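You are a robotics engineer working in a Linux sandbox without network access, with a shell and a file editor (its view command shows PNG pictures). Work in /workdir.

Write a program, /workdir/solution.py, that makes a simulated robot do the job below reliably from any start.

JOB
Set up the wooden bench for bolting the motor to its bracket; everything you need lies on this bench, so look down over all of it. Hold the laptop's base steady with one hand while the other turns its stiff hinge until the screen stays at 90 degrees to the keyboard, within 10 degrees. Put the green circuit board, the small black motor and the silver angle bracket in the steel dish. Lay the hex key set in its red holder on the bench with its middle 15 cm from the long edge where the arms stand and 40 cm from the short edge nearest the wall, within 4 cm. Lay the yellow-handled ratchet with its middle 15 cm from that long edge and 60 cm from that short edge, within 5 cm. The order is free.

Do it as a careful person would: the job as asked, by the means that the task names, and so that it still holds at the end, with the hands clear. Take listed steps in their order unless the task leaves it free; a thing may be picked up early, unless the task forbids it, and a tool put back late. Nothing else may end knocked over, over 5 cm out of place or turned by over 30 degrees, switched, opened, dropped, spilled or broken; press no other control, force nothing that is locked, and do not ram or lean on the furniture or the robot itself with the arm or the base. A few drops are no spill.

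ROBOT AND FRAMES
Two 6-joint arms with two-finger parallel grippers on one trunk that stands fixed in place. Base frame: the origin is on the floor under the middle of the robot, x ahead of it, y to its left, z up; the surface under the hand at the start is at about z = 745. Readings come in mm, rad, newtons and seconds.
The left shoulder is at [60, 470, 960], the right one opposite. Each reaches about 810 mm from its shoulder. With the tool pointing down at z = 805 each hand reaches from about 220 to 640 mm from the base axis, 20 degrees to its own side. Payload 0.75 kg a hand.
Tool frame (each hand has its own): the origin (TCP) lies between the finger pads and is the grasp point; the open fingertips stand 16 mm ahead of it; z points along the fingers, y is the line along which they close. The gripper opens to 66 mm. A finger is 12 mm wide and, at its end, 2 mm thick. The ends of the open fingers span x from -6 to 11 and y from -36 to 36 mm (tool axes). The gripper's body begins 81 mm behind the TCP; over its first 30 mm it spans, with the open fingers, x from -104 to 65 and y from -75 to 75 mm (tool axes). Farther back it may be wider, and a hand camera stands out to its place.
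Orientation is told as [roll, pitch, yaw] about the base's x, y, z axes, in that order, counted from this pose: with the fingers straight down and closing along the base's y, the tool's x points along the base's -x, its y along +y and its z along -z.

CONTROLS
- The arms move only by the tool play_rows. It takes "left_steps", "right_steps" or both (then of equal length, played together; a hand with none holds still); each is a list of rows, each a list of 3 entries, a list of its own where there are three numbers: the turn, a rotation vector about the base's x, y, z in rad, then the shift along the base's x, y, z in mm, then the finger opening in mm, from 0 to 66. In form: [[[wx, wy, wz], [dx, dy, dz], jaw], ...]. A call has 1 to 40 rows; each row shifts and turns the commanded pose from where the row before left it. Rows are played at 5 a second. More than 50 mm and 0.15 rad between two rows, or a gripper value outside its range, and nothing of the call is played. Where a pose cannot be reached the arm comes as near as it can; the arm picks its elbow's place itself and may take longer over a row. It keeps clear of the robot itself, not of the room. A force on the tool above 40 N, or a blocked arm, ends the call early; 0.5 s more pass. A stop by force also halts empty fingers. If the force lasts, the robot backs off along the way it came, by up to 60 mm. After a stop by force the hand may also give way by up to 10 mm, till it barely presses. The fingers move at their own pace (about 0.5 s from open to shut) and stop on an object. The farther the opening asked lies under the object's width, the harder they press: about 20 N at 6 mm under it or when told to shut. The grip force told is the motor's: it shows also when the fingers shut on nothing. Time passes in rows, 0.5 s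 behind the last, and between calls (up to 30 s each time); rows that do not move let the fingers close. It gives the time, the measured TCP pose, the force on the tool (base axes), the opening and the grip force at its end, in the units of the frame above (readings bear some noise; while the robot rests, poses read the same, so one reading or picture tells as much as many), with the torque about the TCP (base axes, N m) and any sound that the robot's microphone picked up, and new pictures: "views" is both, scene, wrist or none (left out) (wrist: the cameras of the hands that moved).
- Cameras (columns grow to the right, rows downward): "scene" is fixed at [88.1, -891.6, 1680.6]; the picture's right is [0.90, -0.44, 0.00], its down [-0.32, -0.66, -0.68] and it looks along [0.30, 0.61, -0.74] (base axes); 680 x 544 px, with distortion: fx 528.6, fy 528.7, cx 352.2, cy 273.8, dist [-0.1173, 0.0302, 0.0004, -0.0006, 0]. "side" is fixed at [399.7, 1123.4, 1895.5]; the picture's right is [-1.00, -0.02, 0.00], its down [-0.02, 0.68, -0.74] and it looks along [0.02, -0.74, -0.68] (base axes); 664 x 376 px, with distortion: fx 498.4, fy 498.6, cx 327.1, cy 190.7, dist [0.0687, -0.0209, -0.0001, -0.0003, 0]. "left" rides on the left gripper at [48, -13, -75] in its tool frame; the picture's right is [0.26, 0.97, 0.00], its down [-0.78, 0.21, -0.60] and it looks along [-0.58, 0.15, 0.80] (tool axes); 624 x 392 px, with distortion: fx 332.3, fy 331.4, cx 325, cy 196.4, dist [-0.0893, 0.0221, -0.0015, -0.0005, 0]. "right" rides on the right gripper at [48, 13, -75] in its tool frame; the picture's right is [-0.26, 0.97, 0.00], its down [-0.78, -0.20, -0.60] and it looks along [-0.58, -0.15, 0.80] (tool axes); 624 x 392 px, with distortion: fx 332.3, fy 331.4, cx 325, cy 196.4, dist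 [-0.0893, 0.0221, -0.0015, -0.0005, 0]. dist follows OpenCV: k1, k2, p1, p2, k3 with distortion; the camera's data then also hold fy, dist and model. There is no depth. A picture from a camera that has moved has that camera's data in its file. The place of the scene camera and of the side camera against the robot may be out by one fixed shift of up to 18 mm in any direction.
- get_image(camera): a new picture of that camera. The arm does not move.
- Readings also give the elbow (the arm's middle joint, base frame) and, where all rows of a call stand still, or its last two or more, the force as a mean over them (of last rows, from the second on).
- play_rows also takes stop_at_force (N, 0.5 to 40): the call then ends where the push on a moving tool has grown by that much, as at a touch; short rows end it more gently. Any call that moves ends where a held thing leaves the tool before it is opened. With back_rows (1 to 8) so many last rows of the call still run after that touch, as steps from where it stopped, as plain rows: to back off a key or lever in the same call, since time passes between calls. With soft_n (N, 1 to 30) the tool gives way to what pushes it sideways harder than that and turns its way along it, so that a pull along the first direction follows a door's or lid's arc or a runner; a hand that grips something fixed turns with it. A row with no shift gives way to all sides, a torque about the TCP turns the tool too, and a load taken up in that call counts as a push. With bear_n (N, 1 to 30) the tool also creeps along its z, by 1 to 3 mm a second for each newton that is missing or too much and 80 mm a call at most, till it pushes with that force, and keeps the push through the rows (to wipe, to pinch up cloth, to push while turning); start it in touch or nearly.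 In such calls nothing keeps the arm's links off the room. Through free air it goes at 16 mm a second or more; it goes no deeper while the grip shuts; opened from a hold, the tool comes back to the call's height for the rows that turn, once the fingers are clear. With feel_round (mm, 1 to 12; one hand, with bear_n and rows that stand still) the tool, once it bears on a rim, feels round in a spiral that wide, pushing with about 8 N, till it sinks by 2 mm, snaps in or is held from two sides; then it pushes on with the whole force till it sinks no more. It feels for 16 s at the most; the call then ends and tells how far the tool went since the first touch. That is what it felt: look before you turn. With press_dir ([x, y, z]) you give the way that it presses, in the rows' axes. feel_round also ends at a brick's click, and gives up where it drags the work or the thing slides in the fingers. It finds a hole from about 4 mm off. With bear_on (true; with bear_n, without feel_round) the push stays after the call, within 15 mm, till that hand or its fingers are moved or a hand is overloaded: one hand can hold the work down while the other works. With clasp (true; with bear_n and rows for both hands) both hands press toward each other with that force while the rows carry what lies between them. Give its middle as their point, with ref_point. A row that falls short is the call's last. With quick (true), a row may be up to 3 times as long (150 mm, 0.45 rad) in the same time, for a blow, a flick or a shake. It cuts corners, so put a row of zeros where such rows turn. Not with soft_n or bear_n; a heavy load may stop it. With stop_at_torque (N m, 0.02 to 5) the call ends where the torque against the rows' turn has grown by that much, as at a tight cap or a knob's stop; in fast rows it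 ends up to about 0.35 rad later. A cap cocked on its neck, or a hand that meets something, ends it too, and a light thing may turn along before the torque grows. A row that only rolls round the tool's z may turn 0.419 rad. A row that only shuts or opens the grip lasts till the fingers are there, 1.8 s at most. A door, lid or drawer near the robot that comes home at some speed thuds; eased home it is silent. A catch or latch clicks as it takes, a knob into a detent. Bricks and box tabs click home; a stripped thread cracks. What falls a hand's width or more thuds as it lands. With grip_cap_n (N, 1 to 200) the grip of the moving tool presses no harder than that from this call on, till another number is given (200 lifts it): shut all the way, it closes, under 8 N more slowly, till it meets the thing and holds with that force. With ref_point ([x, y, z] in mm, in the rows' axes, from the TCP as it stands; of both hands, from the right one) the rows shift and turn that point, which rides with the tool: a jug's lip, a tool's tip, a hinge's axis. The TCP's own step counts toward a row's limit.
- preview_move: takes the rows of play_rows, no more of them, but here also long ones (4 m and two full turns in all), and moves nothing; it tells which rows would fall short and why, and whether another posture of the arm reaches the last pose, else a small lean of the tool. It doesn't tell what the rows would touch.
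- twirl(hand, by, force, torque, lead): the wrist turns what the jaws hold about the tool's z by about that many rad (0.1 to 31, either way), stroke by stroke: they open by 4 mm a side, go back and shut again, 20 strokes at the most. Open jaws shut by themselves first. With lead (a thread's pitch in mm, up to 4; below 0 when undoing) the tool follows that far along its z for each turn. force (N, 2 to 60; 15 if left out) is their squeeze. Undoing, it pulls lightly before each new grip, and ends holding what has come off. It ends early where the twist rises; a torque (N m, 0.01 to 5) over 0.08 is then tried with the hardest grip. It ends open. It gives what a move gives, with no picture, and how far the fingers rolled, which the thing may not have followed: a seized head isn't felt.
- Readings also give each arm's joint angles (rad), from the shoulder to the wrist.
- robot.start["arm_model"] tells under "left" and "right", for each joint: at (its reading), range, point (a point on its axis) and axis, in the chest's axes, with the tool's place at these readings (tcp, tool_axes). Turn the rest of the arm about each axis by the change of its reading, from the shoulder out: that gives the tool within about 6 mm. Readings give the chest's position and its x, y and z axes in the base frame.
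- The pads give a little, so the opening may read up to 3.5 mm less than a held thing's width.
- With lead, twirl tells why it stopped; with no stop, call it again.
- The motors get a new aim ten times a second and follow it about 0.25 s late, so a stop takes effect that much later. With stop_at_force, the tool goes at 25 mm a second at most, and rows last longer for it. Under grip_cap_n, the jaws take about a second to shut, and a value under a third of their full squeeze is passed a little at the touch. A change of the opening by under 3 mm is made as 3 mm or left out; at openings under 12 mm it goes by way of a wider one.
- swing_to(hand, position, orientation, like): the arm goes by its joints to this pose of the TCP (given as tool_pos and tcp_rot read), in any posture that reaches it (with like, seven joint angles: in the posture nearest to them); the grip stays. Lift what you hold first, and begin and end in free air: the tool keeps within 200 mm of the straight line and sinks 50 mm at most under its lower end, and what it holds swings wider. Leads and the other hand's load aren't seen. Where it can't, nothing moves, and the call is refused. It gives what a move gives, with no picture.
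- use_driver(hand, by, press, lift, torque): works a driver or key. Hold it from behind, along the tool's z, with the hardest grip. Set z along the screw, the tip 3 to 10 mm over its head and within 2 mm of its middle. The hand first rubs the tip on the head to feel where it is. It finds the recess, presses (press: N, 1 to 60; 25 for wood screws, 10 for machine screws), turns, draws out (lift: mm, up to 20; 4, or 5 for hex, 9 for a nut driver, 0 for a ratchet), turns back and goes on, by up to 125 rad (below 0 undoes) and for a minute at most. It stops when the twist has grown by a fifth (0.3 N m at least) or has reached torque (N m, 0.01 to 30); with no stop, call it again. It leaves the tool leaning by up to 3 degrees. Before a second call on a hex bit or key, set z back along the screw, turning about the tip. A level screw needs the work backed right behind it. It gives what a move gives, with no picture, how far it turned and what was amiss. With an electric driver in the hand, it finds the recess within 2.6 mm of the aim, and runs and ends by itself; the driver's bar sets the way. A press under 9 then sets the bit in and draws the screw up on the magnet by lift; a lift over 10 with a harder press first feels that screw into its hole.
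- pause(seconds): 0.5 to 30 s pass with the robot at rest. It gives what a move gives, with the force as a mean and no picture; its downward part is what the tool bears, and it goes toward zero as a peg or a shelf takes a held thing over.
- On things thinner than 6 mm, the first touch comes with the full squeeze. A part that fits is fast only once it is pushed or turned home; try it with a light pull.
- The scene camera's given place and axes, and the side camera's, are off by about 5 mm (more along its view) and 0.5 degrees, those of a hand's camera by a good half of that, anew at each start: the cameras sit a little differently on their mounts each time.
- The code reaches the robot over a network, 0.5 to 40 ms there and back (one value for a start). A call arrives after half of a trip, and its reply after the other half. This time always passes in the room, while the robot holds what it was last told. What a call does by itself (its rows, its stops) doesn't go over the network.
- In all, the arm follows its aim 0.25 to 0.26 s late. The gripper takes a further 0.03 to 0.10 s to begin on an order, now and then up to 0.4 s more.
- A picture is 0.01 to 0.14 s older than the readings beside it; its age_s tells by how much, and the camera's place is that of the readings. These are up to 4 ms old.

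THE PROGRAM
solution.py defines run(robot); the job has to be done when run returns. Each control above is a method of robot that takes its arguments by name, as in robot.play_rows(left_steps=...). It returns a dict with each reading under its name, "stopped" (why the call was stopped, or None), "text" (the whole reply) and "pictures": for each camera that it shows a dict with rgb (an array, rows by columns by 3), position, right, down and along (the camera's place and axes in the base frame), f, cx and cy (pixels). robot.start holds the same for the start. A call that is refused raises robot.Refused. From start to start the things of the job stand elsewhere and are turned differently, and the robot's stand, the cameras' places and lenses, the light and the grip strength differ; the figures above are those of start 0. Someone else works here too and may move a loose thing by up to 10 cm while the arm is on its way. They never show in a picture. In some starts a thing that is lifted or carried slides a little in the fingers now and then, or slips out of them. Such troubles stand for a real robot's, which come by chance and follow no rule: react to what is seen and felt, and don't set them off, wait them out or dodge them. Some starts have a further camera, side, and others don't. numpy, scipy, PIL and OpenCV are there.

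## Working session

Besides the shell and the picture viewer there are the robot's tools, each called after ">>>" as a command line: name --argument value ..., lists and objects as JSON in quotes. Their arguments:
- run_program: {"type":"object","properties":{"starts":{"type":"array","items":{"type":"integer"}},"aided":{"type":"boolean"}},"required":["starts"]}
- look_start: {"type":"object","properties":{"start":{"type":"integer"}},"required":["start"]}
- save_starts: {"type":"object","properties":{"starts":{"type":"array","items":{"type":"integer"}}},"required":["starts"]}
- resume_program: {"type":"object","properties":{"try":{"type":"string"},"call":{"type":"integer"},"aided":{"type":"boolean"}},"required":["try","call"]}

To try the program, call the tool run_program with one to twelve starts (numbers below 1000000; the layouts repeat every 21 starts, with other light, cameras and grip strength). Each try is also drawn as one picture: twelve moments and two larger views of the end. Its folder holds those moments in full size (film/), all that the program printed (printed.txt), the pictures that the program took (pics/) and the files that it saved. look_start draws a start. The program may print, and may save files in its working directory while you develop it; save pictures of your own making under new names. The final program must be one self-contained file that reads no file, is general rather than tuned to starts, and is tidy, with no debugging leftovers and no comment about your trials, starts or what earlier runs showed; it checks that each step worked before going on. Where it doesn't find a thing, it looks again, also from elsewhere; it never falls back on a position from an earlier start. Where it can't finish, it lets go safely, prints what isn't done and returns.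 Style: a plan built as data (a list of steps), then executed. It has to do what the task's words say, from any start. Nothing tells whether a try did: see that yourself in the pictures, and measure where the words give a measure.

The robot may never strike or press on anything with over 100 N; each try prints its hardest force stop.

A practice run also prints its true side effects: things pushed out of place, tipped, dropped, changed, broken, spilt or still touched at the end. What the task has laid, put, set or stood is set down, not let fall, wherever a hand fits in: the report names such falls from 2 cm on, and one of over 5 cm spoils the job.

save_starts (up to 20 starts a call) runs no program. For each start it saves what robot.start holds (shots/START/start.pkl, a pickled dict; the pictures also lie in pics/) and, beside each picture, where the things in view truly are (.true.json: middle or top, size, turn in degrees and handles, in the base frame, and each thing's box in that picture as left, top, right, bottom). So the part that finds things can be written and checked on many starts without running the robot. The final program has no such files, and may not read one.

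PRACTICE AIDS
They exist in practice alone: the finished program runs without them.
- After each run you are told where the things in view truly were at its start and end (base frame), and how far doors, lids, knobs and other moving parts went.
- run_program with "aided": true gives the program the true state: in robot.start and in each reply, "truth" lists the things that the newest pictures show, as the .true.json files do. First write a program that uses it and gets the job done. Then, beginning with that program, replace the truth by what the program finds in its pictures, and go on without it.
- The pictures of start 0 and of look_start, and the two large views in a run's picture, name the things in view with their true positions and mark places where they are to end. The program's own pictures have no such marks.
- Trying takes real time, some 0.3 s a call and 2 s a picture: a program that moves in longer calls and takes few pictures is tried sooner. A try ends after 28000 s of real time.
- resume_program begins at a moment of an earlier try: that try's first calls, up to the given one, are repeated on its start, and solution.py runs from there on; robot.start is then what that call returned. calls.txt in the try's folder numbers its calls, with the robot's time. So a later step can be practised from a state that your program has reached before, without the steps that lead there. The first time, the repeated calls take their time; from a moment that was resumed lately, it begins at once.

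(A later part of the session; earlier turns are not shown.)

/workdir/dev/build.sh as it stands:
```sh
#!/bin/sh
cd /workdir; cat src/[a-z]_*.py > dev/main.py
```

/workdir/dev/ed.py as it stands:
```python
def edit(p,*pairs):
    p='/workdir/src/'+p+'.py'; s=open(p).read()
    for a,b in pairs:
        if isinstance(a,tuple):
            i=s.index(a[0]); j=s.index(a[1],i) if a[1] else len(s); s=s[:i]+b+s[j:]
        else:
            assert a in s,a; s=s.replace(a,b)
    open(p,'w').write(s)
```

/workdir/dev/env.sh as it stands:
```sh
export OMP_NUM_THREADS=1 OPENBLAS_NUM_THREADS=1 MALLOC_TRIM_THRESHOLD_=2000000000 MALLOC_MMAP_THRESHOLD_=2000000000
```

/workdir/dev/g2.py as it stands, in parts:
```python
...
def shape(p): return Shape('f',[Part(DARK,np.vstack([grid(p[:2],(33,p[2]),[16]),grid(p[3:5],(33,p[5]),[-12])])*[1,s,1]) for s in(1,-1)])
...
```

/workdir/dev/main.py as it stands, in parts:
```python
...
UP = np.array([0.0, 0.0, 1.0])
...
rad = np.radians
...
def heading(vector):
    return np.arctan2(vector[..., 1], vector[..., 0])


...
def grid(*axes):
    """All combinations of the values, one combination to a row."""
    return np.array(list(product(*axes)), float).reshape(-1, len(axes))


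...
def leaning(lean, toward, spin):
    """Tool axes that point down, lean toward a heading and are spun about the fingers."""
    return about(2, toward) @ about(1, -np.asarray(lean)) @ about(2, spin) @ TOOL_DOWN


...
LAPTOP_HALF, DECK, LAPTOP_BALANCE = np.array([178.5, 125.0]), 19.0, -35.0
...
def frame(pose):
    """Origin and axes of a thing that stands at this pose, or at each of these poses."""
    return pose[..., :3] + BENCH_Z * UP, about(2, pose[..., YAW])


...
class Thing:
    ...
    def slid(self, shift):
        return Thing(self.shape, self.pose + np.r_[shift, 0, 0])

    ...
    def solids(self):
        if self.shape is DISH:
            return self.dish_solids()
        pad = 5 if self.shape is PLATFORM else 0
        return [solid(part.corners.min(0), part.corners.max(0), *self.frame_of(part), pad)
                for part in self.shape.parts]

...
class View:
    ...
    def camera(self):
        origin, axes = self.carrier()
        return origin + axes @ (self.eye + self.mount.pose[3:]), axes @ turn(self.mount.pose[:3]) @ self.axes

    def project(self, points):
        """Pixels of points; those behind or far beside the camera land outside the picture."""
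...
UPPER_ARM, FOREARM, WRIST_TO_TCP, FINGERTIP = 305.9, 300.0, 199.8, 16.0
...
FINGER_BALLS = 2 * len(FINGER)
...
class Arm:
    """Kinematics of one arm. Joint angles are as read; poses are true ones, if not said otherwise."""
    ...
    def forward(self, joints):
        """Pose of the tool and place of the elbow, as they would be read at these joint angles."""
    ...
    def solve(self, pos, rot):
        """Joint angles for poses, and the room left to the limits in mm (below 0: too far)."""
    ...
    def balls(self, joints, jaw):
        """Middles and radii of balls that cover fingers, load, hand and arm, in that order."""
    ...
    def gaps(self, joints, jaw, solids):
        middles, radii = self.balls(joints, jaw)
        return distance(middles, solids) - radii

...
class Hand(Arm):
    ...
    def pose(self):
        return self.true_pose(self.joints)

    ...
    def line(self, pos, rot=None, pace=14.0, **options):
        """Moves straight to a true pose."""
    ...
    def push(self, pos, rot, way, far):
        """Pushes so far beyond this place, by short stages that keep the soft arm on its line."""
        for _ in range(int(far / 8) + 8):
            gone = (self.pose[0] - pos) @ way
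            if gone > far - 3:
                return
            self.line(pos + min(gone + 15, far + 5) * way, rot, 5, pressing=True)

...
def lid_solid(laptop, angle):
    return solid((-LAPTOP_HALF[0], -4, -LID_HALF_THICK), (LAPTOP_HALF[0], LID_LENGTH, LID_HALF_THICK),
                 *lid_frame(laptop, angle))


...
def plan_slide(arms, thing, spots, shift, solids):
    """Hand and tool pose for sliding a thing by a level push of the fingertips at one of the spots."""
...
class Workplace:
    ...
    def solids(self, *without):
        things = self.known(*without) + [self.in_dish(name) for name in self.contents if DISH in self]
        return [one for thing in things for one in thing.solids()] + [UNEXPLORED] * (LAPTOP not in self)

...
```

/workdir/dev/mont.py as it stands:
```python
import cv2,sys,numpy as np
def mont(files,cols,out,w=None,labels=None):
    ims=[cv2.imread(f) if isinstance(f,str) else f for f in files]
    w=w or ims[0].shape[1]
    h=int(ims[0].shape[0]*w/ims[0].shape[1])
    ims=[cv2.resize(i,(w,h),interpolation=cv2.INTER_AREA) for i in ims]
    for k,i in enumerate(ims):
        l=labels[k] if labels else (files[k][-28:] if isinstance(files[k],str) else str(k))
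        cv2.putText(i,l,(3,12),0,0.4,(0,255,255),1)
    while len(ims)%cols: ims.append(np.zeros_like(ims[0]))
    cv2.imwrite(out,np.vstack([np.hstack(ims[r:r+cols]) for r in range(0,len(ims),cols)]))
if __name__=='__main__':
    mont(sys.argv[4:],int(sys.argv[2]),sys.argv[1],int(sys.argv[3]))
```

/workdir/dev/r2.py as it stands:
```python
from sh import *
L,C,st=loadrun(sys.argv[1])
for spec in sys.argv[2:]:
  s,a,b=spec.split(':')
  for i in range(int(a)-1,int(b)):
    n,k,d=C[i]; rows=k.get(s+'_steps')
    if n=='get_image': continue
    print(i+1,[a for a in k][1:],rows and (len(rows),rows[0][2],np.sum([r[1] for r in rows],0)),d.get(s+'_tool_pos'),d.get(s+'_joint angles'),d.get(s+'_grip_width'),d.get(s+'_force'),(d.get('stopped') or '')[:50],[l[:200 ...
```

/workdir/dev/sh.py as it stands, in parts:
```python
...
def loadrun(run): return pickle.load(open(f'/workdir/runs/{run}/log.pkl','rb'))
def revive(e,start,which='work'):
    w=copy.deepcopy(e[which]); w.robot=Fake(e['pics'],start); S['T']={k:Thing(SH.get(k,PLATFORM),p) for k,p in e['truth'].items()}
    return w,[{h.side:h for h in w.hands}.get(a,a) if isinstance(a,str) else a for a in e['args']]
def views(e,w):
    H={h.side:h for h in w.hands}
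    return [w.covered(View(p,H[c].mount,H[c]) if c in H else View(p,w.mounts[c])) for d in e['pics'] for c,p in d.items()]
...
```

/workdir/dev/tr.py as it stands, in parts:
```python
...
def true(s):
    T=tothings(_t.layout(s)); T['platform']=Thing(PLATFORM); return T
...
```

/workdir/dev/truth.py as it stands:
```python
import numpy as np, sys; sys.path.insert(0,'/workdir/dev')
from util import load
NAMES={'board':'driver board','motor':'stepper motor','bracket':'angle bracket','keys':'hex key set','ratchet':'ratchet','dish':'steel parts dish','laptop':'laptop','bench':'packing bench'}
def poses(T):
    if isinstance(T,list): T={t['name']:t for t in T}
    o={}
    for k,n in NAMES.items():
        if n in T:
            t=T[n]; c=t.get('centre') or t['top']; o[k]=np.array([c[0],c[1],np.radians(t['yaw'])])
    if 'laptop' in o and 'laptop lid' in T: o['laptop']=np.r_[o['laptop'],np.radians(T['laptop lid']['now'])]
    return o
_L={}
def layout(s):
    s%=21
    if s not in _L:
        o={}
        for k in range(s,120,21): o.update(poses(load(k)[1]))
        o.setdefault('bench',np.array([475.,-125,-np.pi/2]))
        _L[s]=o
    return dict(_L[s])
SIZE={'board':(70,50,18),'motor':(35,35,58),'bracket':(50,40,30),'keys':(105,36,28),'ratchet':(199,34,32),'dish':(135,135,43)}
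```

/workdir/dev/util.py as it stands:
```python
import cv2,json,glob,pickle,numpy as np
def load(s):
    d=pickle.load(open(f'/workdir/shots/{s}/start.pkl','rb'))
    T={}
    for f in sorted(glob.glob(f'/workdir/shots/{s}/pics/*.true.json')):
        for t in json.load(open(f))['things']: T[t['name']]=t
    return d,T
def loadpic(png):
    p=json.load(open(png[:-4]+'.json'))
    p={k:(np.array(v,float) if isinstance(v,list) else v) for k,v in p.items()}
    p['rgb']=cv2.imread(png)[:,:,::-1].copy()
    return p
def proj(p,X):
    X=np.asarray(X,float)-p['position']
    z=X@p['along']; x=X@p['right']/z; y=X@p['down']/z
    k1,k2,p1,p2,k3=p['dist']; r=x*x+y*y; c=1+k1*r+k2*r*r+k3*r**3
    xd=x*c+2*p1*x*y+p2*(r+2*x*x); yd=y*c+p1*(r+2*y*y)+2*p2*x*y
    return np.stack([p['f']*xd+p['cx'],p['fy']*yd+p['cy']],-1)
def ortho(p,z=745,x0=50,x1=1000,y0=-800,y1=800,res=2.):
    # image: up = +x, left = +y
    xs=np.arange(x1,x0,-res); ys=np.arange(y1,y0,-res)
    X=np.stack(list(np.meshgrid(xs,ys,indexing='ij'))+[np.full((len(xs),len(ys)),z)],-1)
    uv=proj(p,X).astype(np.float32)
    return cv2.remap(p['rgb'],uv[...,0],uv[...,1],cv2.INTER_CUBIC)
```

```bash
cd /workdir; . dev/env.sh; for s in 17 101 122; do echo == $s; grep -E "slid|STOP|measure|ratchet|rat:" runs/022_start$s/log.txt | cut -c1-170; done; cd dev; python r2.py ../runs/022_start17 left:50:62 left:69:78 | cut -c1-230
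```

```text
== 17
[9 51s] loose 4 dis:-2,1,0° key:-1,2,0° boa:-2,2,0° rat:-4,1,0° mot:-2,1,-1° bra:-2,1,-1°
[46 150s] slide laptop left [-43. -53.   0.] [722. 463. 767.] lean 28 [ 0.4  0.2 -0.9] ([641.0, 296.0, 754.0], -130.0, 0, [745.0, 764.0])
[57 180s]    STOP stopped in row 5 (left hand): the force on the tool passed its limit at 40 N (the readings are from after the 
[61 184s]  measure lap:-0,5,1°,lid135/135
[61 184s] !! turn the laptop's screen to 90 degrees: the left hand was stopped: stopped in row 5 (left hand): the force on the tool passed its limit at 40 N (the readings
[61 184s] slide laptop left [-34. -41.   0.] [714. 451. 767.] lean 28 [ 0.5  0.1 -0.9] ([632.0, 283.0, 754.0], -130.0, 0, [745.0, 764.0])
[73 227s]    STOP stopped in row 9 (left hand): the force on the tool passed its limit at 40 N (the readings are from after the 
[78 233s]  measure lap:0,5,0°,lid135/135
[78 233s] !! turn the laptop's screen to 90 degrees: the left hand was stopped: stopped in row 9 (left hand): the force on the tool passed its limit at 40 N (the readings
[78 233s] slide laptop left [-24. -30.   0.] [706. 443. 767.] lean 28 [ 0.5  0.1 -0.9] ([624.0, 275.0, 754.0], -129.0, 0, [745.0, 764.0])
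[88 271s]    STOP stopped in row 8 (left hand): the force on the tool passed its limit at 40 N (the readings are from after the 
[92 275s]  measure lap:-1,5,1°,lid135/135
[92 275s] !! turn the laptop's screen to 90 degrees: the left hand was stopped: stopped in row 8 (left hand): the force on the tool passed its limit at 40 N (the readings
[92 275s] slide laptop left [-24. -30.   0.] [700. 440. 768.] lean 20 [ 0.3 -0.  -0.9] ([619.0, 269.0, 754.0], -129.0, 0, [745.0, 764.0])
[105 320s]    STOP stopped in row 6 (left hand): the force on the tool passed its limit at 40 N (the readings are from after the 
[109 325s]  measure lap:-1,4,0°,lid135/135
[109 325s] !! turn the laptop's screen to 90 degrees: the left hand was stopped: stopped in row 6 (left hand): the force on the tool passed its limit at 40 N (the reading
[113 354s]  measure lap:-1,4,1°,lid135/135
[122 398s]  measure lap:-1,5,0°,lid93/90
[129 431s]  measure lap:-1,5,0°,lid92/89
[129 431s] slide laptop left [38. 48. -0.] [470. 114. 768.] lean 20 [ 0.3  0.2 -0.9] ([602.0, 248.0, 754.0], -129.0, 0, [745.0, 764.0])
[148 485s]    STOP stopped in row 4 (left hand): the arm was blocked (hand on something outside); the commanded pose is now the m
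[152 489s]  measure lap:-2,6,0°,lid92/89
[152 489s] !! leave the laptop where it stood: the left hand was stopped: stopped in row 4 (left hand): the arm was blocked (hand on something outside); the commanded pos
[167 542s]    STOP stopped in row 5 (left hand): the force on the tool passed its limit at 40 N (the readings are from after the 
[187 590s]    STOP stopped in row 6 (left hand): the force on the tool passed its limit at 40 N (the readings are from after the 
[230 676s] slide ratchet right [-60. -36.   0.] [ 630. -126.  766.] lean 35 [ 0.6  0.1 -0.8] ([629.0, -133.0, 761.0], -45.0, 0, [745.0, 777.0])
[247 710s]  measure rat:-5,4,-1°
[247 710s]  slid ([569.0, -177.0, 761.0], -14.0, 0, [745.0, 777.0])
[247 710s] move ratchet right final lean 27 roll 0 [496.   3.   0.] 15
[249 719s]   inspect r rat:-5,5,-1° m 0.75 s 0.59 J[ 0.7  0.5 -0.7 -3.9  0.6 -2.2] B[-3.  5. -1.]
[251 725s]   inspect r rat:-5,5,-1° m 0.82 s 0.52 J[ 0.8  0.5 -0.7 -3.9  0.6 -2.2] B[-3.  5. -0.]
[266 753s]   inspect r rat:-7,2,1° m 1.08 s 0.42 J[ 0.8  0.7 -0.8 -4.   0.9 -2.2] B[-4.  5. -2.]
[269 761s]  measure lap:-5,6,0°,lid91/89
[271 761s]  measure key:-3,5,1°
[273 761s]  measure rat:-5,3,1°
== 101
[9 49s] loose 4 dis:-3,-1,0° key:-1,0,-1° boa:-1,-2,-0° rat:-3,-1,-1° mot:-2,-3,-7° bra:-1,-3,1°
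[47 149s] slide laptop left [-43. -53.   0.] [722. 459. 767.] lean 28 [ 0.4  0.2 -0.9] ([641.0, 296.0, 754.0], -130.0, 0, [745.0, 764.0])
[58 177s]    STOP stopped in row 6 (left hand): the force on the tool passed its limit at 40 N (the readings are from after the 
[62 181s]  measure lap:-0,1,1°,lid140/135
[62 181s] !! turn the laptop's screen to 90 degrees: the left hand was stopped: stopped in row 6 (left hand): the force on the tool passed its limit at 40 N (the readings
[62 181s] slide laptop left [-34. -41.   0.] [716. 449. 767.] lean 28 [ 0.5  0.1 -0.9] ([633.0, 285.0, 754.0], -130.0, 0, [745.0, 764.0])
[77 229s]    STOP stopped in row 7 (left hand): the force on the tool passed its limit at 40 N (the readings are from after the 
[82 234s]  measure lap:0,2,0°,lid135/135
[82 234s] !! turn the laptop's screen to 90 degrees: the left hand was stopped: stopped in row 7 (left hand): the force on the tool passed its limit at 40 N (the readings
[82 234s] slide laptop left [-15. -18.   0.] [691. 420. 768.] lean 20 [ 0.3 -0.1 -0.9] ([605.0, 251.0, 754.0], -130.0, 0, [745.0, 764.0])
[98 280s]  measure lap:-1,2,1°,lid135/135
[98 280s]  slid ([586.0, 228.0, 754.0], -131.0, 0, [745.0, 764.0])
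[102 310s]  measure lap:-1,1,1°,lid135/135
[111 352s]  measure lap:-1,2,1°,lid91/90
[118 386s]  measure lap:-1,2,1°,lid91/90
[118 386s] slide laptop left [56. 66. -0.] [450.  95. 768.] lean 20 [ 0.3  0.2 -0.9] ([586.0, 228.0, 754.0], -131.0, 0, [745.0, 764.0])
[140 443s]  measure lap:-0,1,0°,lid90/89
[140 443s]  slid ([663.0, 330.0, 754.0], -130.0, 0, [745.0, 764.0])
[219 638s] slide ratchet right [-60. -37.   0.] [ 626. -118.  766.] lean 35 [ 0.6  0.1 -0.8] ([629.0, -133.0, 761.0], -45.0, 0, [745.0, 777.0])
[237 673s]  measure rat:-4,-0,0°
[237 673s]  slid ([580.0, -170.0, 761.0], -16.0, 0, [745.0, 777.0])
[237 673s] move ratchet right final lean 27 roll 0 [495.  -0.   0.] 45
[239 680s]   inspect r rat:-4,0,1° m 0.87 s 0.57 J[ 0.9  0.1  0.2 -3.7  0.4 -2.2] B[-0.  5.  2.]
[241 686s]   inspect r rat:-4,0,1° m 1.00 s 0.60 J[ 0.9  0.2  0.2 -3.7  0.4 -2.2] B[0. 5. 2.]
[256 714s]   inspect r rat:-4,-3,-1° m 1.19 s 0.62 J[ 0.9  0.2  0.2 -3.7  0.5 -2.2] B[1. 4. 2.]
[259 721s]  measure lap:-0,2,0°,lid90/89
[261 721s]  measure key:-4,-0,1°
[263 721s]  measure rat:-3,-2,-1°
[263 721s] move ratchet right final lean 14 roll 0 [444. -77.   0.] 135
[265 753s]   inspect r rat:-3,-2,-1° m 1.20 s 0.56 J[ 0.8  0.3  0.  -3.7  0.5 -2.3] B[0. 5. 1.]
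[267 758s]   inspect r rat:-3,-2,-1° m 1.12 s 0.49 J[ 0.8  0.4 -0.  -3.7  0.5 -2.3] B[0. 4. 1.]
[282 788s]   inspect r rat:1,-4,-1° m 1.31 s 0.55 J[ 0.9  0.3  0.1 -3.7  0.7 -2.3] B[0. 4. 1.]
[282 788s] move ratchet right final lean 27 roll 0 [495.  -0.   0.] 30
[284 805s]   inspect r rat:1,-3,-1° m 0.87 s 0.47 J[ 0.8  0.3  0.1 -3.7  0.6 -2.3] B[1. 4. 2.]
[286 810s]   inspect r rat:1,-3,-1° m 1.06 s 0.39 J[ 0.8  0.3  0.2 -3.7  0.6 -2.3] B[1. 4. 2.]
[301 850s]   inspect r rat:-4,-0,-0° m 1.21 s 0.47 J[ 0.9  0.2  0.2 -3.7  0.5 -2.2] B[1. 4. 2.]
[304 858s]  measure lap:-1,2,0°,lid90/89
[306 858s]  measure key:-2,1,1°
[308 858s]  measure rat:-4,-0,-0°
[308 858s] move ratchet right final lean 27 roll 0 [446. -75.   0.] 135
[310 888s]   inspect r rat:-4,-1,-0° m 1.23 s 0.47 J[ 0.9  0.2  0.3 -3.8  0.5 -2.3] B[1. 4. 2.]
[312 893s]   inspect r rat:-4,-1,-0° m 1.12 s 0.34 J[ 0.9  0.2  0.2 -3.8  0.5 -2.3] B[0. 4. 2.]
[327 937s]   inspect r rat:-0,-4,0° m 0.92 s 0.44 J[ 0.9  0.2  0.3 -3.8  0.4 -2.2] B[1. 4. 2.]
[327 937s] move ratchet right final lean 27 roll 0 [495.  -0.   0.] 30
[329 949s]   inspect r rat:-0,-4,0° m 0.98 s 0.48 J[ 0.9  0.2  0.3 -3.8  0.3 -2.3] B[1. 4. 2.]
[331 954s]   inspect r rat:-0,-4,0° m 1.08 s 0.35 J[ 0.9  0.3  0.3 -3.8  0.3 -2.3] B[0. 4. 2.]
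[336 966s]    STOP stopped in row 8 (right hand): the held thing left the tool; the commanded pose is now the measured one
[336 966s] !! lay the ratchet at its place: what the right hand held has slipped
[346 987s] loose 4 rat:-1,-2,-0°
[346 987s] move ratchet right final lean 27 roll 0 [495.  -0.   0.] 45
[348 996s]   inspect r rat:1,-3,0° m 1.25 s 0.51 J[ 0.9  0.1  0.4 -3.7  0.5 -2.3] B[1. 5. 2.]
[350 1001s]   inspect r rat:1,-4,0° m 1.15 s 0.46 J[ 0.9  0.1  0.4 -3.6  0.6 -2.3] B[1. 4. 2.]
[366 1033s]   inspect r rat:-5,-5,1° m 1.12 s 0.58 J[ 1.   0.   0.4 -3.7  0.5 -2.3] B[1. 3. 2.]
[369 1041s]  measure lap:-0,2,0°,lid90/89
[371 1041s]  measure key:-2,1,1°
[373 1041s]  measure rat:-4,-1,1°
== 122
[9 48s] loose 4 dis:-2,-0,0° key:-0,3,-1° boa:-0,1,0° rat:-4,3,-0° mot:-2,3,-1° bra:-2,-0,1°
[46 147s] slide laptop left [-43. -53.   0.] [722. 462. 767.] lean 28 [ 0.4  0.2 -0.9] ([641.0, 296.0, 754.0], -130.0, 0, [745.0, 764.0])
[57 175s]    STOP stopped in row 3 (left hand): the force on the tool passed its limit at 40 N (the readings are from after the 
[61 179s]  measure lap:-1,5,1°,lid134/135
[61 179s] !! turn the laptop's screen to 90 degrees: the left hand was stopped: stopped in row 3 (left hand): the force on the tool passed its limit at 40 N (the readings
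[61 179s] slide laptop left [-43. -53.   0.] [715. 452. 767.] lean 28 [ 0.4  0.1 -0.9] ([633.0, 285.0, 754.0], -130.0, 0, [745.0, 764.0])
[75 225s]    STOP stopped in row 8 (left hand): the force on the tool passed its limit at 40 N (the readings are from after the 
[80 231s]  measure lap:-1,4,1°,lid135/135
[80 231s] !! turn the laptop's screen to 90 degrees: the left hand was stopped: stopped in row 8 (left hand): the force on the tool passed its limit at 40 N (the readings
[80 231s] slide laptop left [-15. -18.   0.] [692. 425. 768.] lean 20 [ 0.3 -0.1 -0.9] ([608.0, 254.0, 754.0], -130.0, 0, [745.0, 764.0])
[94 274s]  measure lap:-2,4,0°,lid135/135
[94 274s]  slid ([591.0, 232.0, 754.0], -130.0, 0, [745.0, 764.0])
[98 304s]  measure lap:-2,4,0°,lid135/135
[107 346s]  measure lap:-3,3,-0°,lid92/90
[114 382s]  measure lap:-3,3,-0°,lid92/90
[114 382s] slide laptop left [53. 63. -0.] [439. 113. 768.] lean 20 [ 0.3  0.2 -0.9] ([591.0, 232.0, 754.0], -130.0, 0, [745.0, 764.0])
[134 437s]  measure lap:-3,5,0°,lid91/90
[134 437s]  slid ([643.0, 288.0, 754.0], -131.0, 0, [745.0, 764.0])
[212 639s] slide ratchet right [-59. -37.   0.] [ 626. -115.  766.] lean 35 [ 0.6  0.1 -0.8] ([629.0, -133.0, 761.0], -45.0, 0, [745.0, 777.0])
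[230 676s]  measure rat:-5,2,2°
[230 676s]  slid ([588.0, -174.0, 761.0], -12.0, 0, [745.0, 777.0])
[230 676s] move ratchet right final lean 27 roll 0 [496.   2.   0.] 15
[232 683s]   inspect r rat:-6,4,-0° m 0.93 s 0.47 J[ 0.3  0.7 -1.2 -3.5  0.6 -2.5] B[-6.  7. -1.]
[234 689s]   inspect r rat:-6,4,-0° m 0.96 s 0.33 J[ 0.4  0.7 -1.2 -3.5  0.6 -2.5] B[-6.  7. -1.]
[249 716s]   inspect r rat:-6,1,0° m 1.09 s 0.43 J[ 0.4  0.8 -1.  -3.8  0.7 -2.5] B[-6.  6. -2.]
[252 724s]  measure lap:-3,3,0°,lid91/90
[254 724s]  measure key:-2,2,-0°
[256 724s]  measure rat:-5,2,0°
50 [] (6, 0.0, array([ 6.8, -0.8, -8.4])) [736.5, 471.9, 779.0] [0.051, 1.119, 0.0, 0.74, -0.253, 0.813, 0.487] 0.0 [-23.6, 1.9, 4.8]  []
51 [] (6, 0.0, array([ -7.3,   4.1, -20.1])) [732.9, 473.2, 765.7] [0.049, 1.126, 0.0, 0.77, -0.258, 0.782, 0.503] 0.0 [3.2, -0.3, 6.5]  []
52 [] (11, 0.0, array([ -1.9, -16.9,  21.9])) [727.6, 474.5, 768.1] [0.054, 1.091, 0.0, 0.836, -0.298, 0.749, 0.541] 0.0 [29.6, 4.9, -5.8]  []
53 [] (7, 0.0, array([ -4.8, -15.6,  -2.2])) [725.7, 472.6, 769.6] [0.056, 1.077, 0.0, 0.859, -0.3, 0.74, 0.55] 0.0 [36.3, 7.1, -5.7]  []
54 [] (7, 0.0, array([ -3.9, -16.2,  -3.4])) [723.3, 469.6, 770.5] [0.059, 1.066, 0.0, 0.876, -0.293, 0.737, 0.55] 0.0 [19.6, 14.1, -3.9]  []
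55 [] (7, 0.0, array([ -3. , -13.8,   0.2])) [720.9, 464.1, 771.4] [0.072, 1.054, 0.0, 0.897, -0.314, 0.731, 0.565] 0.0 [9.6, 18.4, -1.8]  []
56 [] (7, 0.0, array([ -5.2, -14.5,  -0.1])) [718.2, 459.2, 772.9] [0.077, 1.035, 0.0, 0.934, -0.312, 0.705, 0.588] 0.0 [26.2, 18.4, -1.9]  []
57 [] (7, 0.0, array([ -7.1, -11.9,  -5.9])) [717.1, 457.3, 773.9] [0.08, 1.03, 0.0, 0.942, -0.312, 0.705, 0.593] 0.0 [3.7, -0.3, -0.8] stopped in row 5 (left hand): the force on the too []
58 [] (6, 0.0, array([12.7, 19.4, -7.6])) [731.4, 474.1, 774.2] [0.047, 1.105, 0.0, 0.782, -0.257, 0.792, 0.49] 0.0 [-28.8, 1.6, 4.1]  []
59 [] (9, 0.0, array([ 5. ,  0. , 71.6])) [731.6, 475.1, 815.8] [0.045, 1.049, 0.0, 0.749, -0.232, 0.892, 0.456] 0.0 [21.9, -2.2, -7.1]  []
62 [] (4, 0.0, array([ -6.5, -19.1,  -5.4])) [725.4, 459.0, 811.8] [0.072, 1.011, 0.0, 0.84, -0.251, 0.829, 0.485] 0.0 [33.4, -2.5, -7.1]  []
69 [] (7, 0.0, array([ -3.8, -16.3,  -1.9])) [718.1, 459.0, 770.3] [0.079, 1.045, 0.0, 0.918, -0.309, 0.721, 0.565] 0.0 [36.9, 7.1, -5.3]  []
70 [] (7, 0.0, array([ -4.8, -15.8,  -3.8])) [714.9, 455.3, 771.2] [0.082, 1.025, 0.0, 0.962, -0.314, 0.689, 0.572] 0.0 [34.8, 12.0, -2.5]  []
71 [] (9, 0.0, array([-10., -15., -17.])) [712.9, 452.2, 771.7] [0.089, 1.023, 0.0, 0.96, -0.312, 0.707, 0.581] 0.0 [1.7, 19.3, 5.2]  []
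72 [] (8, 0.0, array([  2.5, -13.3,  17.9])) [710.7, 448.4, 773.2] [0.099, 1.007, 0.0, 0.99, -0.344, 0.688, 0.597] 0.0 [33.1, 18.6, -0.2]  []
73 [] (9, 0.0, array([ -9.1, -14.5, -17. ])) [709.7, 449.0, 773.2] [0.098, 1.002, 0.0, 1.0, -0.34, 0.682, 0.604] 0.2 [-13.6, 1.6, -0.7] stopped in row 9 (left hand): the force on the too []
74 [] (6, 0.0, array([12.9, 19.5, -7.5])) [724.1, 465.0, 774.6] [0.059, 1.058, 0.0, 0.88, -0.26, 0.731, 0.494] 0.0 [-25.9, 0.9, 4.7]  []
75 [] (9, 0.0, array([ 5. , -4. , 71.3])) [724.0, 464.7, 810.9] [0.061, 1.018, 0.0, 0.824, -0.239, 0.853, 0.463] 0.0 [1.6, 0.3, -9.4]  []
76 [] (5, 0.0, array([-2.7,  4.7,  7.1])) [724.2, 466.2, 822.5] [0.059, 0.986, 0.0, 0.853, -0.243, 0.836, 0.463] 0.0 [32.0, -2.5, -5.5]  []
```

```bash
cd /workdir/dev; . ./env.sh; python r2.py ../runs/022_start101 left:122:138 | cut -c1-200;  python r2.py ../runs/022_start17 left:133:149 | cut -c1-200; ls ../runs/022_start17/film ../runs/022_start17/pics | head -60; cat sh.py | head -40
```

```text
122 [] (5, 0.0, array([ -5.9,   0.8, -12.7])) [431.3, 74.5, 791.1] [0.946, 0.857, 0.0, 1.173, -0.396, 1.126, 0.942] 0.0 [1.6, -1.9, 4.6]  []
123 [] (5, 0.0, array([  7.2,  -3. , -11.4])) [433.9, 72.2, 776.9] [0.946, 0.883, 0.0, 1.173, -0.408, 1.087, 0.958] 0.0 [-6.6, 6.1, 3.9]  []
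124 [] (5, 0.0, array([ -0.1,   0.4, -11.1])) [434.2, 73.3, 765.1] [0.944, 0.908, 0.0, 1.171, -0.412, 1.07, 0.967] 0.0 [-12.9, 16.6, 4.0]  []
125 [] (9, 0.0, array([ 8.8, 12.5, 12.8])) [439.1, 85.7, 763.8] [0.92, 0.895, 0.0, 1.199, -0.405, 1.063, 0.939] 0.0 [9.8, -13.9, -5.3]  []
126 [] (7, 0.0, array([11.7, 10.1,  0.9])) [446.3, 93.0, 763.5] [0.901, 0.885, 0.0, 1.222, -0.41, 1.033, 0.918] 0.0 [8.6, -18.2, -2.5]  []
127 [] (7, 0.0, array([ 9.7, 12.4,  0. ])) [446.1, 93.6, 763.6] [0.899, 0.878, 0.0, 1.234, -0.41, 1.023, 0.901] 0.0 [-1.2, -17.2, -3.8]  []
128 [] (7, 0.0, array([11.2, 11.7, -3. ])) [451.7, 98.8, 765.4] [0.883, 0.878, 0.0, 1.227, -0.403, 1.031, 0.902] 0.0 [-18.3, 1.2, -3.3]  []
129 [] (7, 0.0, array([ 9. , 12.2,  4.4])) [461.0, 107.7, 766.5] [0.862, 0.871, 0.0, 1.241, -0.419, 1.014, 0.887] 0.0 [0.1, -20.7, -6.0]  []
130 [] (7, 0.0, array([ 9.1, 12.1,  0.1])) [479.3, 129.7, 766.7] [0.812, 0.864, 0.0, 1.257, -0.433, 0.998, 0.871] 0.0 [2.8, -16.9, -4.4]  []
131 [] (6, 0.0, array([ 4.7,  9.3, -2.6])) [479.5, 130.5, 766.7] [0.799, 0.852, 0.0, 1.271, -0.398, 0.977, 0.827] 0.0 [3.2, -24.1, -3.0]  []
132 [] (8, 0.0, array([ 10.6,  10.7, -10.1])) [486.6, 135.4, 767.1] [0.785, 0.857, 0.0, 1.264, -0.403, 0.974, 0.826] 0.0 [-20.2, -4.2, 5.7]  []
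133 [] (7, 0.0, array([ 3.7, 16.4, -5.7])) [487.5, 137.1, 767.0] [0.787, 0.852, 0.0, 1.276, -0.424, 0.962, 0.808] 0.0 [-5.4, -23.3, 1.9]  []
134 [] (7, 0.0, array([10.9, 10.9,  2. ])) [493.8, 145.0, 766.6] [0.771, 0.859, 0.0, 1.265, -0.435, 0.976, 0.812] 0.0 [-19.5, -17.3, 8.2]  []
135 [] (6, 0.0, array([1.5, 8.6, 1.9])) [493.9, 145.2, 766.9] [0.759, 0.85, 0.0, 1.276, -0.394, 0.956, 0.785] 0.0 [-9.4, -29.4, 5.2]  []
136 [] (7, 0.0, array([11.3, 10.7,  2.3])) [526.8, 193.9, 766.9] [0.661, 0.855, 0.0, 1.274, -0.433, 0.965, 0.799] 0.0 [-9.3, -3.4, 5.0]  []
137 [] (7, 0.0, array([-23.8, -32.9,  12.1])) [512.5, 185.0, 763.6] [0.695, 0.834, 0.0, 1.332, -0.457, 0.927, 0.759] 0.0 [15.3, -11.3, -6.5]  []
138 [] (7, 0.0, array([ 1.8,  2.9, 52.2])) [509.7, 182.5, 810.3] [0.693, 0.742, 0.0, 1.326, -0.401, 1.011, 0.723] 0.0 [5.0, -3.8, -9.3]  []
133 [] (5, 0.0, array([  0.2,  -6.1, -13.6])) [454.1, 92.8, 775.9] [0.892, 0.89, 0.0, 1.168, -0.405, 1.093, 0.958] 0.0 [-1.9, 3.7, 4.7]  []
134 [] (5, 0.0, array([ 2.1, -5.2, -6.4])) [455.0, 87.6, 767.5] [0.895, 0.915, 0.0, 1.147, -0.401, 1.08, 0.962] 0.0 [-1.4, 2.3, 4.8]  []
135 [] (5, 0.0, array([-3.1, 14.5, -5.3])) [452.7, 99.0, 763.3] [0.888, 0.916, 0.0, 1.161, -0.408, 1.105, 0.951] 0.2 [3.6, -7.0, 3.9]  []
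136 [] (5, 0.0, array([  4.4, -18.7,  13.1])) [455.2, 87.1, 767.3] [0.894, 0.916, 0.0, 1.145, -0.4, 1.08, 0.956] 0.0 [-6.0, 8.4, 1.4]  []
137 [] (5, 0.0, array([-2.2, 13. , -0. ])) [451.0, 95.6, 763.5] [0.894, 0.909, 0.0, 1.173, -0.41, 1.086, 0.963] 0.0 [6.2, -8.0, -3.7]  []
138 [] (7, 0.0, array([12.9,  6.4,  2.2])) [462.8, 104.1, 763.9] [0.862, 0.904, 0.0, 1.18, -0.398, 1.061, 0.93] 0.0 [0.8, -2.5, -1.2]  []
139 [] (7, 0.0, array([10.2, 11.7,  0.9])) [467.0, 108.1, 763.7] [0.852, 0.899, 0.0, 1.192, -0.403, 1.044, 0.915] 0.0 [9.2, -19.1, -3.3]  []
140 [] (6, 0.0, array([ 9. , 11.5,  1.4])) [467.0, 108.6, 763.9] [0.85, 0.892, 0.0, 1.203, -0.401, 1.035, 0.899] 0.0 [5.8, -24.7, -5.0]  []
141 [] (7, 0.0, array([ 8.8, 12.3,  0.9])) [471.3, 115.7, 764.8] [0.836, 0.888, 0.0, 1.206, -0.405, 1.038, 0.904] 0.0 [-8.8, -10.2, -8.9]  []
142 [] (6, 0.0, array([10. ,  9.9, -1.4])) [481.3, 123.3, 765.9] [0.813, 0.887, 0.0, 1.21, -0.41, 1.025, 0.887] 0.0 [-7.5, -15.0, -2.0]  []
143 [] (6, 0.0, array([ 8.3, 11.7,  0.7])) [488.4, 131.0, 766.3] [0.796, 0.88, 0.0, 1.22, -0.419, 1.007, 0.869] 0.0 [0.3, -22.9, -5.7]  []
144 [] (7, 0.0, array([ 5.5, 14.1, -0.7])) [495.1, 143.4, 766.6] [0.771, 0.874, 0.0, 1.23, -0.419, 1.009, 0.852] 0.0 [-6.0, -19.9, 4.5]  []
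145 [] (8, 0.0, array([  6.7,  12.6, -12.6])) [500.0, 148.0, 766.8] [0.757, 0.871, 0.0, 1.237, -0.419, 0.993, 0.838] 0.0 [-12.9, -18.9, 9.9]  []
146 [] (7, 0.0, array([ 5.9, 14.2, -3.8])) [500.0, 148.2, 766.7] [0.756, 0.871, 0.0, 1.239, -0.419, 0.991, 0.826] 0.0 [-15.2, -25.9, 11.7]  []
147 [] (7, 0.0, array([ 7.4, 13. , -0.5])) [499.8, 148.7, 766.7] [0.756, 0.871, 0.0, 1.239, -0.419, 0.993, 0.827] 0.0 [-24.1, -22.5, 10.6]  []
148 [] (6, 0.0, array([ 7.2, 12.8, -1.3])) [499.5, 147.0, 766.9] [0.759, 0.871, 0.0, 1.237, -0.417, 0.993, 0.827] 0.0 [4.1, -4.8, -0.5] stopped in row 4 (left hand): the arm was blocked  []
149 [] (5, 0.0, array([-15.6, -17.9,  -6.2])) [485.8, 130.9, 767.6] [0.803, 0.887, 0.0, 1.206, -0.419, 1.04, 0.887] 0.0 [-12.6, 13.8, 4.3]  []
../runs/022_start17/film:
00_0s.png
01_51s.png
02_106s.png
03_147s.png
04_184s.png
05_269s.png
06_325s.png
07_422s.png
08_489s.png
09_615s.png
10_779s.png
11_780s.png

../runs/022_start17/pics:
000_left.json
000_left.png
000_right.json
000_right.png
000_scene.json
000_scene.png
000_side.json
000_side.png
004_scene.json
004_scene.png
005_side.json
005_side.png
008_left.json
008_left.png
012_right.json
012_right.png
016_left.json
016_left.png
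019_left.json
019_left.png
037_left.json
037_left.png
040_left.json
040_left.png
042_left.json
042_left.png
059_left.json
059_left.png
062_left.json
062_left.png
076_scene.json
076_scene.png
077_side.json
077_side.png
080_left.json
080_left.png
096_scene.json
096_scene.png
097_side.json
097_side.png
100_left.json
100_left.png
112_scene.json
112_scene.png
113_side.json
"""sh.py RUN n n ... : draws the views logged at these call counts with the state that followed (b: before)"""
from diag import *
import diag
class Fake:
    def __init__(s,pics,start): s.pics=list(pics); s.start=start
    def get_image(s,camera): return {'pictures':s.pics.pop(0)}
def loadrun(run): return pickle.load(open(f'/workdir/runs/{run}/log.pkl','rb'))
def revive(e,start,which='work'):
    w=copy.deepcopy(e[which]); w.robot=Fake(e['pics'],start); S['T']={k:Thing(SH.get(k,PLATFORM),p) for k,p in e['truth'].items()}
    return w,[{h.side:h for h in w.hands}.get(a,a) if isinstance(a,str) else a for a in e['args']]
def views(e,w):
    H={h.side:h for h in w.hands}
    return [w.covered(View(p,H[c].mount,H[c]) if c in H else View(p,w.mounts[c])) for d in e['pics'] for c,p in d.items()]
if __name__=='__main__':
    ims=[];lab=[]
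    for a in sys.argv[1:]:
        if '_' in a: L,C,st=loadrun(a); continue
        es=[e for e in L if e['n']==int(a.rstrip('bt'))]; e=es[-1]
        w,_=revive(e,st,'work' if a[-1]=='b' else 'after')
        for v in views(e,w): ims.append(draw(v,list(S['T'].values()) if a[-1]=='t' else w.known(),2)); lab.append(a)
    mont(ims,3 if len(ims)>4 else 2,'/workdir/dev/m.png',624,lab)
```

```bash
cd /workdir/dev; . ./env.sh; python - <<'E'
from sh import *
L,C,st=loadrun('022_start17')
e=[e for e in L if e['n']==61][-1]
w,_=revive(e,st,'after'); ims=[]
for v in views(e,w):
    h=w.hands[0]; m,r=h.balls(h.joints,0)
    im=cv2.resize(v.picture['rgb'],None,fx=4,fy=4,interpolation=cv2.INTER_CUBIC).copy()
    eye,ax=v.camera(); px=v.project(m)*4+1.5; rr=r*v.picture['f']/((m-eye)@ax[:,2])*4
    for p,q in list(zip(px,rr))[-11:]: cv2.circle(im,tuple(np.int32(p).tolist()),int(q),(0,255,0),1)
    c=np.int32(px[-6]); x0=max(c[0]-450,0); y0=max(c[1]-350,0)
    ims.append(im[y0:y0+750,x0:x0+900])
cv2.imwrite('m.png',np.hstack([cv2.copyMakeBorder(i,0,750-i.shape[0],0,0,0) for i in ims])[...,::-1])
E
```

```text
(no output)
```

View /workdir/dev/m.png

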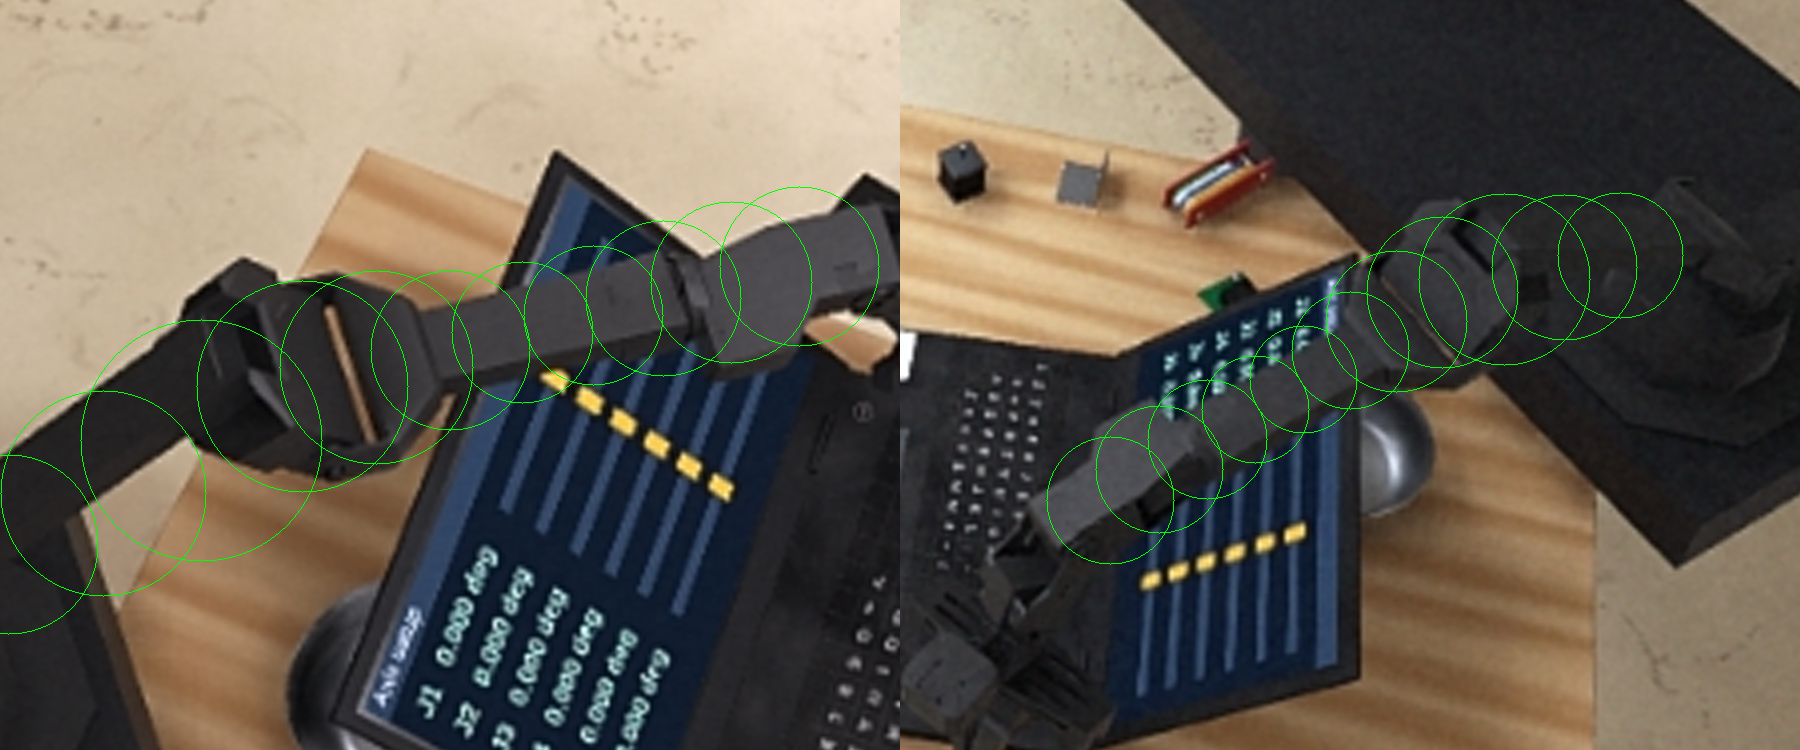

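```bash
cd /workdir/dev; . ./env.sh; python - <<'E'
from sh import *
for run in ('022_start17','022_start101','022_start122','021_start38'):
  L,C,st=loadrun(run)
  e=[e for e in L if e['call']=='measure'][0]; n=e['n']
  w,_=revive(e,st,'after'); h=w.hands[0]
  lap=true(17)['laptop'].pose
  for i in range(n-16,n-4,2):
    d=C[i][2]
    if C[i][0]=='get_image': continue
    q=np.delete(d['left_joint angles'],2)
    g=[h.gaps(q,0,[lid_solid(lap,rad(a))]) for a in (130.3,135)]
    t=[x for x in d.get('text','').split('\n') if 'lid' in x]
    print(run,i+1,d['left_tool_pos'],d['left_elbow'],h.forward(q)[2].round(),[(round(x.min()),x.argmin()-len(x)) for x in g],g[0][-11:].round(),g[0][FINGER_BALLS:-11].min().round())
E
```

```text
022_start17 50 [736.5, 471.9, 779.0] [354.9, 455.1, 1038.1] [ 356.  455. 1037.] [(24, np.int64(-6)), (31, np.int64(-13))] [78. 66. 53. 42. 29. 24. 28. 45. 57. 68. 74.] 28.0
022_start17 52 [727.6, 474.5, 768.1] [353.0, 454.1, 1046.0] [ 353.  454. 1045.] [(16, np.int64(-13)), (18, np.int64(-13))] [72. 58. 47. 38. 28. 27. 34. 53. 60. 68. 74.] 16.0
022_start17 54 [723.3, 469.6, 770.5] [351.0, 452.9, 1053.1] [ 351.  453. 1053.] [(17, np.int64(-13)), (20, np.int64(-13))] [73. 60. 49. 40. 32. 33. 41. 60. 60. 68. 74.] 17.0
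022_start17 56 [718.2, 459.2, 772.9] [348.1, 448.1, 1062.0] [ 348.  448. 1062.] [(20, np.int64(-13)), (23, np.int64(-13))] [76. 63. 53. 45. 38. 40. 49. 68. 60. 68. 74.] 20.0
022_start101 51 [738.7, 471.5, 782.4] [356.0, 454.0, 1037.1] [ 356.  455. 1036.] [(24, np.int64(-6)), (33, np.int64(-13))] [78. 68. 54. 43. 29. 24. 28. 44. 56. 68. 74.] 31.0
022_start101 53 [728.3, 472.5, 769.3] [352.9, 454.1, 1045.9] [ 353.  454. 1046.] [(17, np.int64(-13)), (19, np.int64(-13))] [72. 59. 48. 39. 28. 27. 35. 53. 60. 68. 74.] 17.0
022_start101 55 [723.6, 468.7, 771.2] [350.8, 452.0, 1052.1] [ 351.  452. 1052.] [(18, np.int64(-13)), (20, np.int64(-13))] [74. 61. 50. 41. 32. 32. 40. 59. 60. 68. 74.] 18.0
022_start101 57 [719.7, 460.7, 773.4] [348.0, 447.0, 1060.1] [ 348.  447. 1060.] [(20, np.int64(-13)), (22, np.int64(-13))] [77. 64. 54. 45. 37. 38. 47. 65. 60. 68. 74.] 20.0
022_start122 50 [737.9, 473.0, 782.1] [356.1, 455.0, 1038.1] [ 356.  455. 1037.] [(24, np.int64(-6)), (33, np.int64(-13))] [78. 68. 54. 43. 29. 24. 29. 45. 57. 68. 74.] 31.0
022_start122 52 [726.6, 474.8, 768.6] [353.0, 455.1, 1045.9] [ 353.  455. 1046.] [(17, np.int64(-13)), (19, np.int64(-13))] [73. 59. 48. 38. 28. 28. 35. 54. 60. 68. 74.] 17.0
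022_start122 54 [721.3, 468.3, 771.3] [349.8, 450.8, 1054.2] [ 350.  451. 1054.] [(19, np.int64(-13)), (21, np.int64(-13))] [75. 62. 51. 42. 34. 34. 42. 61. 60. 68. 74.] 19.0
022_start122 56 [717.5, 460.6, 773.5] [347.1, 446.8, 1062.9] [ 347.  447. 1062.] [(20, np.int64(-13)), (22, np.int64(-13))] [76. 64. 54. 45. 38. 41. 49. 68. 60. 68. 74.] 20.0
021_start38 44 [318.8, 43.2, 805.8] [182.0, 264.1, 1151.1] [ 182.  264. 1151.] [(60, np.int64(-3)), (60, np.int64(-3))] [78. 78. 80. 84. 84. 80. 72. 68. 60. 68. 74.] 76.0
021_start38 46 [301.6, 18.9, 858.4] [165.9, 268.2, 1164.1] [ 166.  268. 1164.] [(60, np.int64(-3)), (60, np.int64(-3))] [78. 78. 80. 84. 84. 80. 72. 68. 60. 68. 74.] 76.0
021_start38 48 [732.3, 470.6, 816.2] [341.0, 454.0, 1080.0] [ 341.  454. 1080.] [(39, np.int64(-13)), (44, np.int64(-13))] [78. 74. 63. 57. 57. 62. 70. 68. 60. 68. 74.] 39.0
021_start38 50 [729.5, 471.0, 790.7] [344.1, 451.8, 1072.9] [ 344.  452. 1072.] [(20, np.int64(-13)), (23, np.int64(-13))] [70. 59. 50. 44. 43. 49. 60. 68. 60. 68. 74.] 20.0
021_start38 52 [733.5, 471.0, 768.2] [350.0, 450.9, 1055.8] [ 350.  451. 1056.] [(7, np.int64(-13)), (8, np.int64(-13))] [58. 47. 39. 33. 27. 31. 42. 63. 60. 68. 74.] 7.0
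021_start38 54 [683.6, 432.2, 782.0] [323.9, 429.0, 1109.0] [ 324.  429. 1109.] [(6, np.int64(-13)), (9, np.int64(-13))] [60. 53. 49. 50. 59. 74. 72. 68. 60. 68. 74.] 6.0
```

```bash
cd /workdir/dev; . ./env.sh; python - <<'E'
from ed import edit
edit('d_arm',(('    def push(self','    def let_go'),'''    def push(self, pos, rot, way, far):
        """Pushes so far beyond this place, by short stages that keep the soft arm on its line."""
        stops = 0
        for _ in range(int(far / 5) + 10):
            off = self.pose[0] - pos
            if off @ way > far - 3 or stops > 3:
                return
            rise = np.clip(off[2] + 1, 0, 4)        # a push that bears down makes things stick
            try:
                self.line(pos + min(off @ way + 15, far + 5) * way + rise * UP, rot, 5, pressing=True)
            except Stopped:
                stops += 1

'''))
edit('e_lid',('spots[spot.astype(int)] + 8 * UP','spots[spot.astype(int)] + 7 * UP'),
('''        pos = tip - FINGERTIP * rot[..., 2]
        joints, slack = arm.solve(pos[:, None] + stations''','''        digs_in = (rot[..., 2] @ way).clip(0)       # fingers that point ahead bend down under the push
        pos = tip - FINGERTIP * rot[..., 2] + np.outer(14 * digs_in, UP)
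        joints, slack = arm.solve(pos[:, None] + stations'''),
('''        merit = np.minimum(gap, 2 * slack.min(1)).clip(max=25)
        digs_in = (rot[..., 2] @ way).clip(0)
''','''        merit = np.minimum(gap, 2 * slack.min(1)).clip(max=35)
'''),
('''before[:, :2].min((1, 2)) + 10,''','''before[:, :2].min((1, 2)) + 15,'''),
('''[:, FINGER_BALLS:].min(1) + 10,
''','''[:, FINGER_BALLS:].min(1) + 15,
'''))
edit('h_skills',('work.home[:2]) < 35','work.home[:2]) < 38'),
('for share in (1, 0.8, 0.6, 0.45):','for share in (0.8, 0.6, 0.45):'),
('np.array([0, 20])','np.array([0, 20, 40])'))
E
sh build.sh; cat > k2.py <<'E'
from tr import *
A=[Arm('left'),Arm('right')]
T=true(17); lap=T['laptop']; o,ax=frame(lap.pose)
for lid,start,trav in((130,0,68),(130,30,38),(90,65,-52)):
    t=lap.slid(start*ax[:,0]); t.pose[4]=rad(lid); o,_=frame(t.pose); way=np.sign(trav)*ax[:,0]
    spots=o-(LAPTOP_HALF[0]+6)*way+np.outer(LAPTOP_BALANCE+np.array([0,20,40]),ax[:,1])
    h,pos,rot=plan_slide(A,t,spots,abs(trav)*way,T['dish'].solids())
    q,sl=h.solve(pos+np.outer([-22,0],way),rot)
    g=h.gaps(q,0,t.solids()).min(0)
    print(h.side,pos.round(),((pos+16*rot[:,2]-o)@ax).round(),rot[:,2].round(2),rot[:,0].round(2),sl.round(),g[FINGER_BALLS:].round())
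E
python k2.py
```

```text
left [724. 457. 765.] [-184.  -35.    7.] [ 0.5  0.2 -0.8] [-0.8 -0.3 -0.6] [14. 23.] [44. 44. 44. 44. 31. 16. 52. 59. 66. 71. 87. 87. 98. 16. 13. 38. 62. 49. 39. 31. 21. 21. 31. 51. 60. 68. 74.]
left [706. 435. 766.] [-185.  -35.    7.] [ 0.5  0.1 -0.9] [-0.8 -0.3 -0.5] [17. 26.] [50. 50. 50. 50. 39. 24. 61. 70. 79. 76. 87. 87. 98. 28. 21. 48. 76. 62. 51. 42. 31. 29. 36. 55. 60. 68. 74.]
left [479.  97. 773.] [184.   5.  13.] [ 0.4  0.3 -0.9] [-0.7 -0.6 -0.5] [29. 32.] [78. 75. 73. 71. 64. 42. 84. 82. 80. 76. 87. 76. 98. 93. 90. 90. 78. 57. 46. 47. 59. 78. 72. 68. 60. 68. 74.]
```

```bash
cd /workdir/dev; . ./env.sh; cat > k3.py <<'E'
from tr import *
arm=Arm('left')
T=true(17); t=T['laptop']; o,ax=frame(t.pose); way=ax[:,0]
lean,toward,spin,v=grid(rad([20,28,35,44]),rad(range(-80,81,10)),rad(range(-180,180,15)),(0,20,40)).T
tip=o-184.5*way+np.outer(-35+v,ax[:,1])+7*UP
rot=leaning(lean,heading(tip-arm.shoulder)+toward,spin); pos=tip-16*rot[...,2]
q,sl=arm.solve(pos[:,None]+np.array([50*UP-22*way,-22*way,0*way,70*way]),rot[:,None]); ok=sl.min(1)>4
g=arm.gaps(q[ok][:,1:3],0,t.solids())[...,FINGER_BALLS:].min(1)
for i in np.argsort(-g.min(1))[:12]:
    print(np.degrees([lean[ok][i],toward[ok][i],spin[ok][i]]).round(),v[ok][i],sl[ok][i].min().round(),g[i].min().round(),g[i].argmin())
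E
python k3.py
```

```text
[35. 20.  0.] 0.0 14.0 13.0 14
[ 35.  30. -45.] 0.0 6.0 13.0 21
[ 35.  30. -60.] 0.0 6.0 13.0 21
[35. 30.  0.] 0.0 6.0 13.0 21
[ 35.  30. -15.] 0.0 6.0 13.0 21
[ 35.  30. -30.] 0.0 6.0 13.0 21
[35. 30. 15.] 0.0 6.0 12.0 5
[28.  0. 15.] 0.0 6.0 12.0 20
[ 28.   0. -75.] 0.0 6.0 12.0 20
[ 35.  30. -75.] 0.0 6.0 12.0 0
[  35.   30. -105.] 0.0 6.0 12.0 0
[ 35.  10. -75.] 20.0 7.0 12.0 21
```

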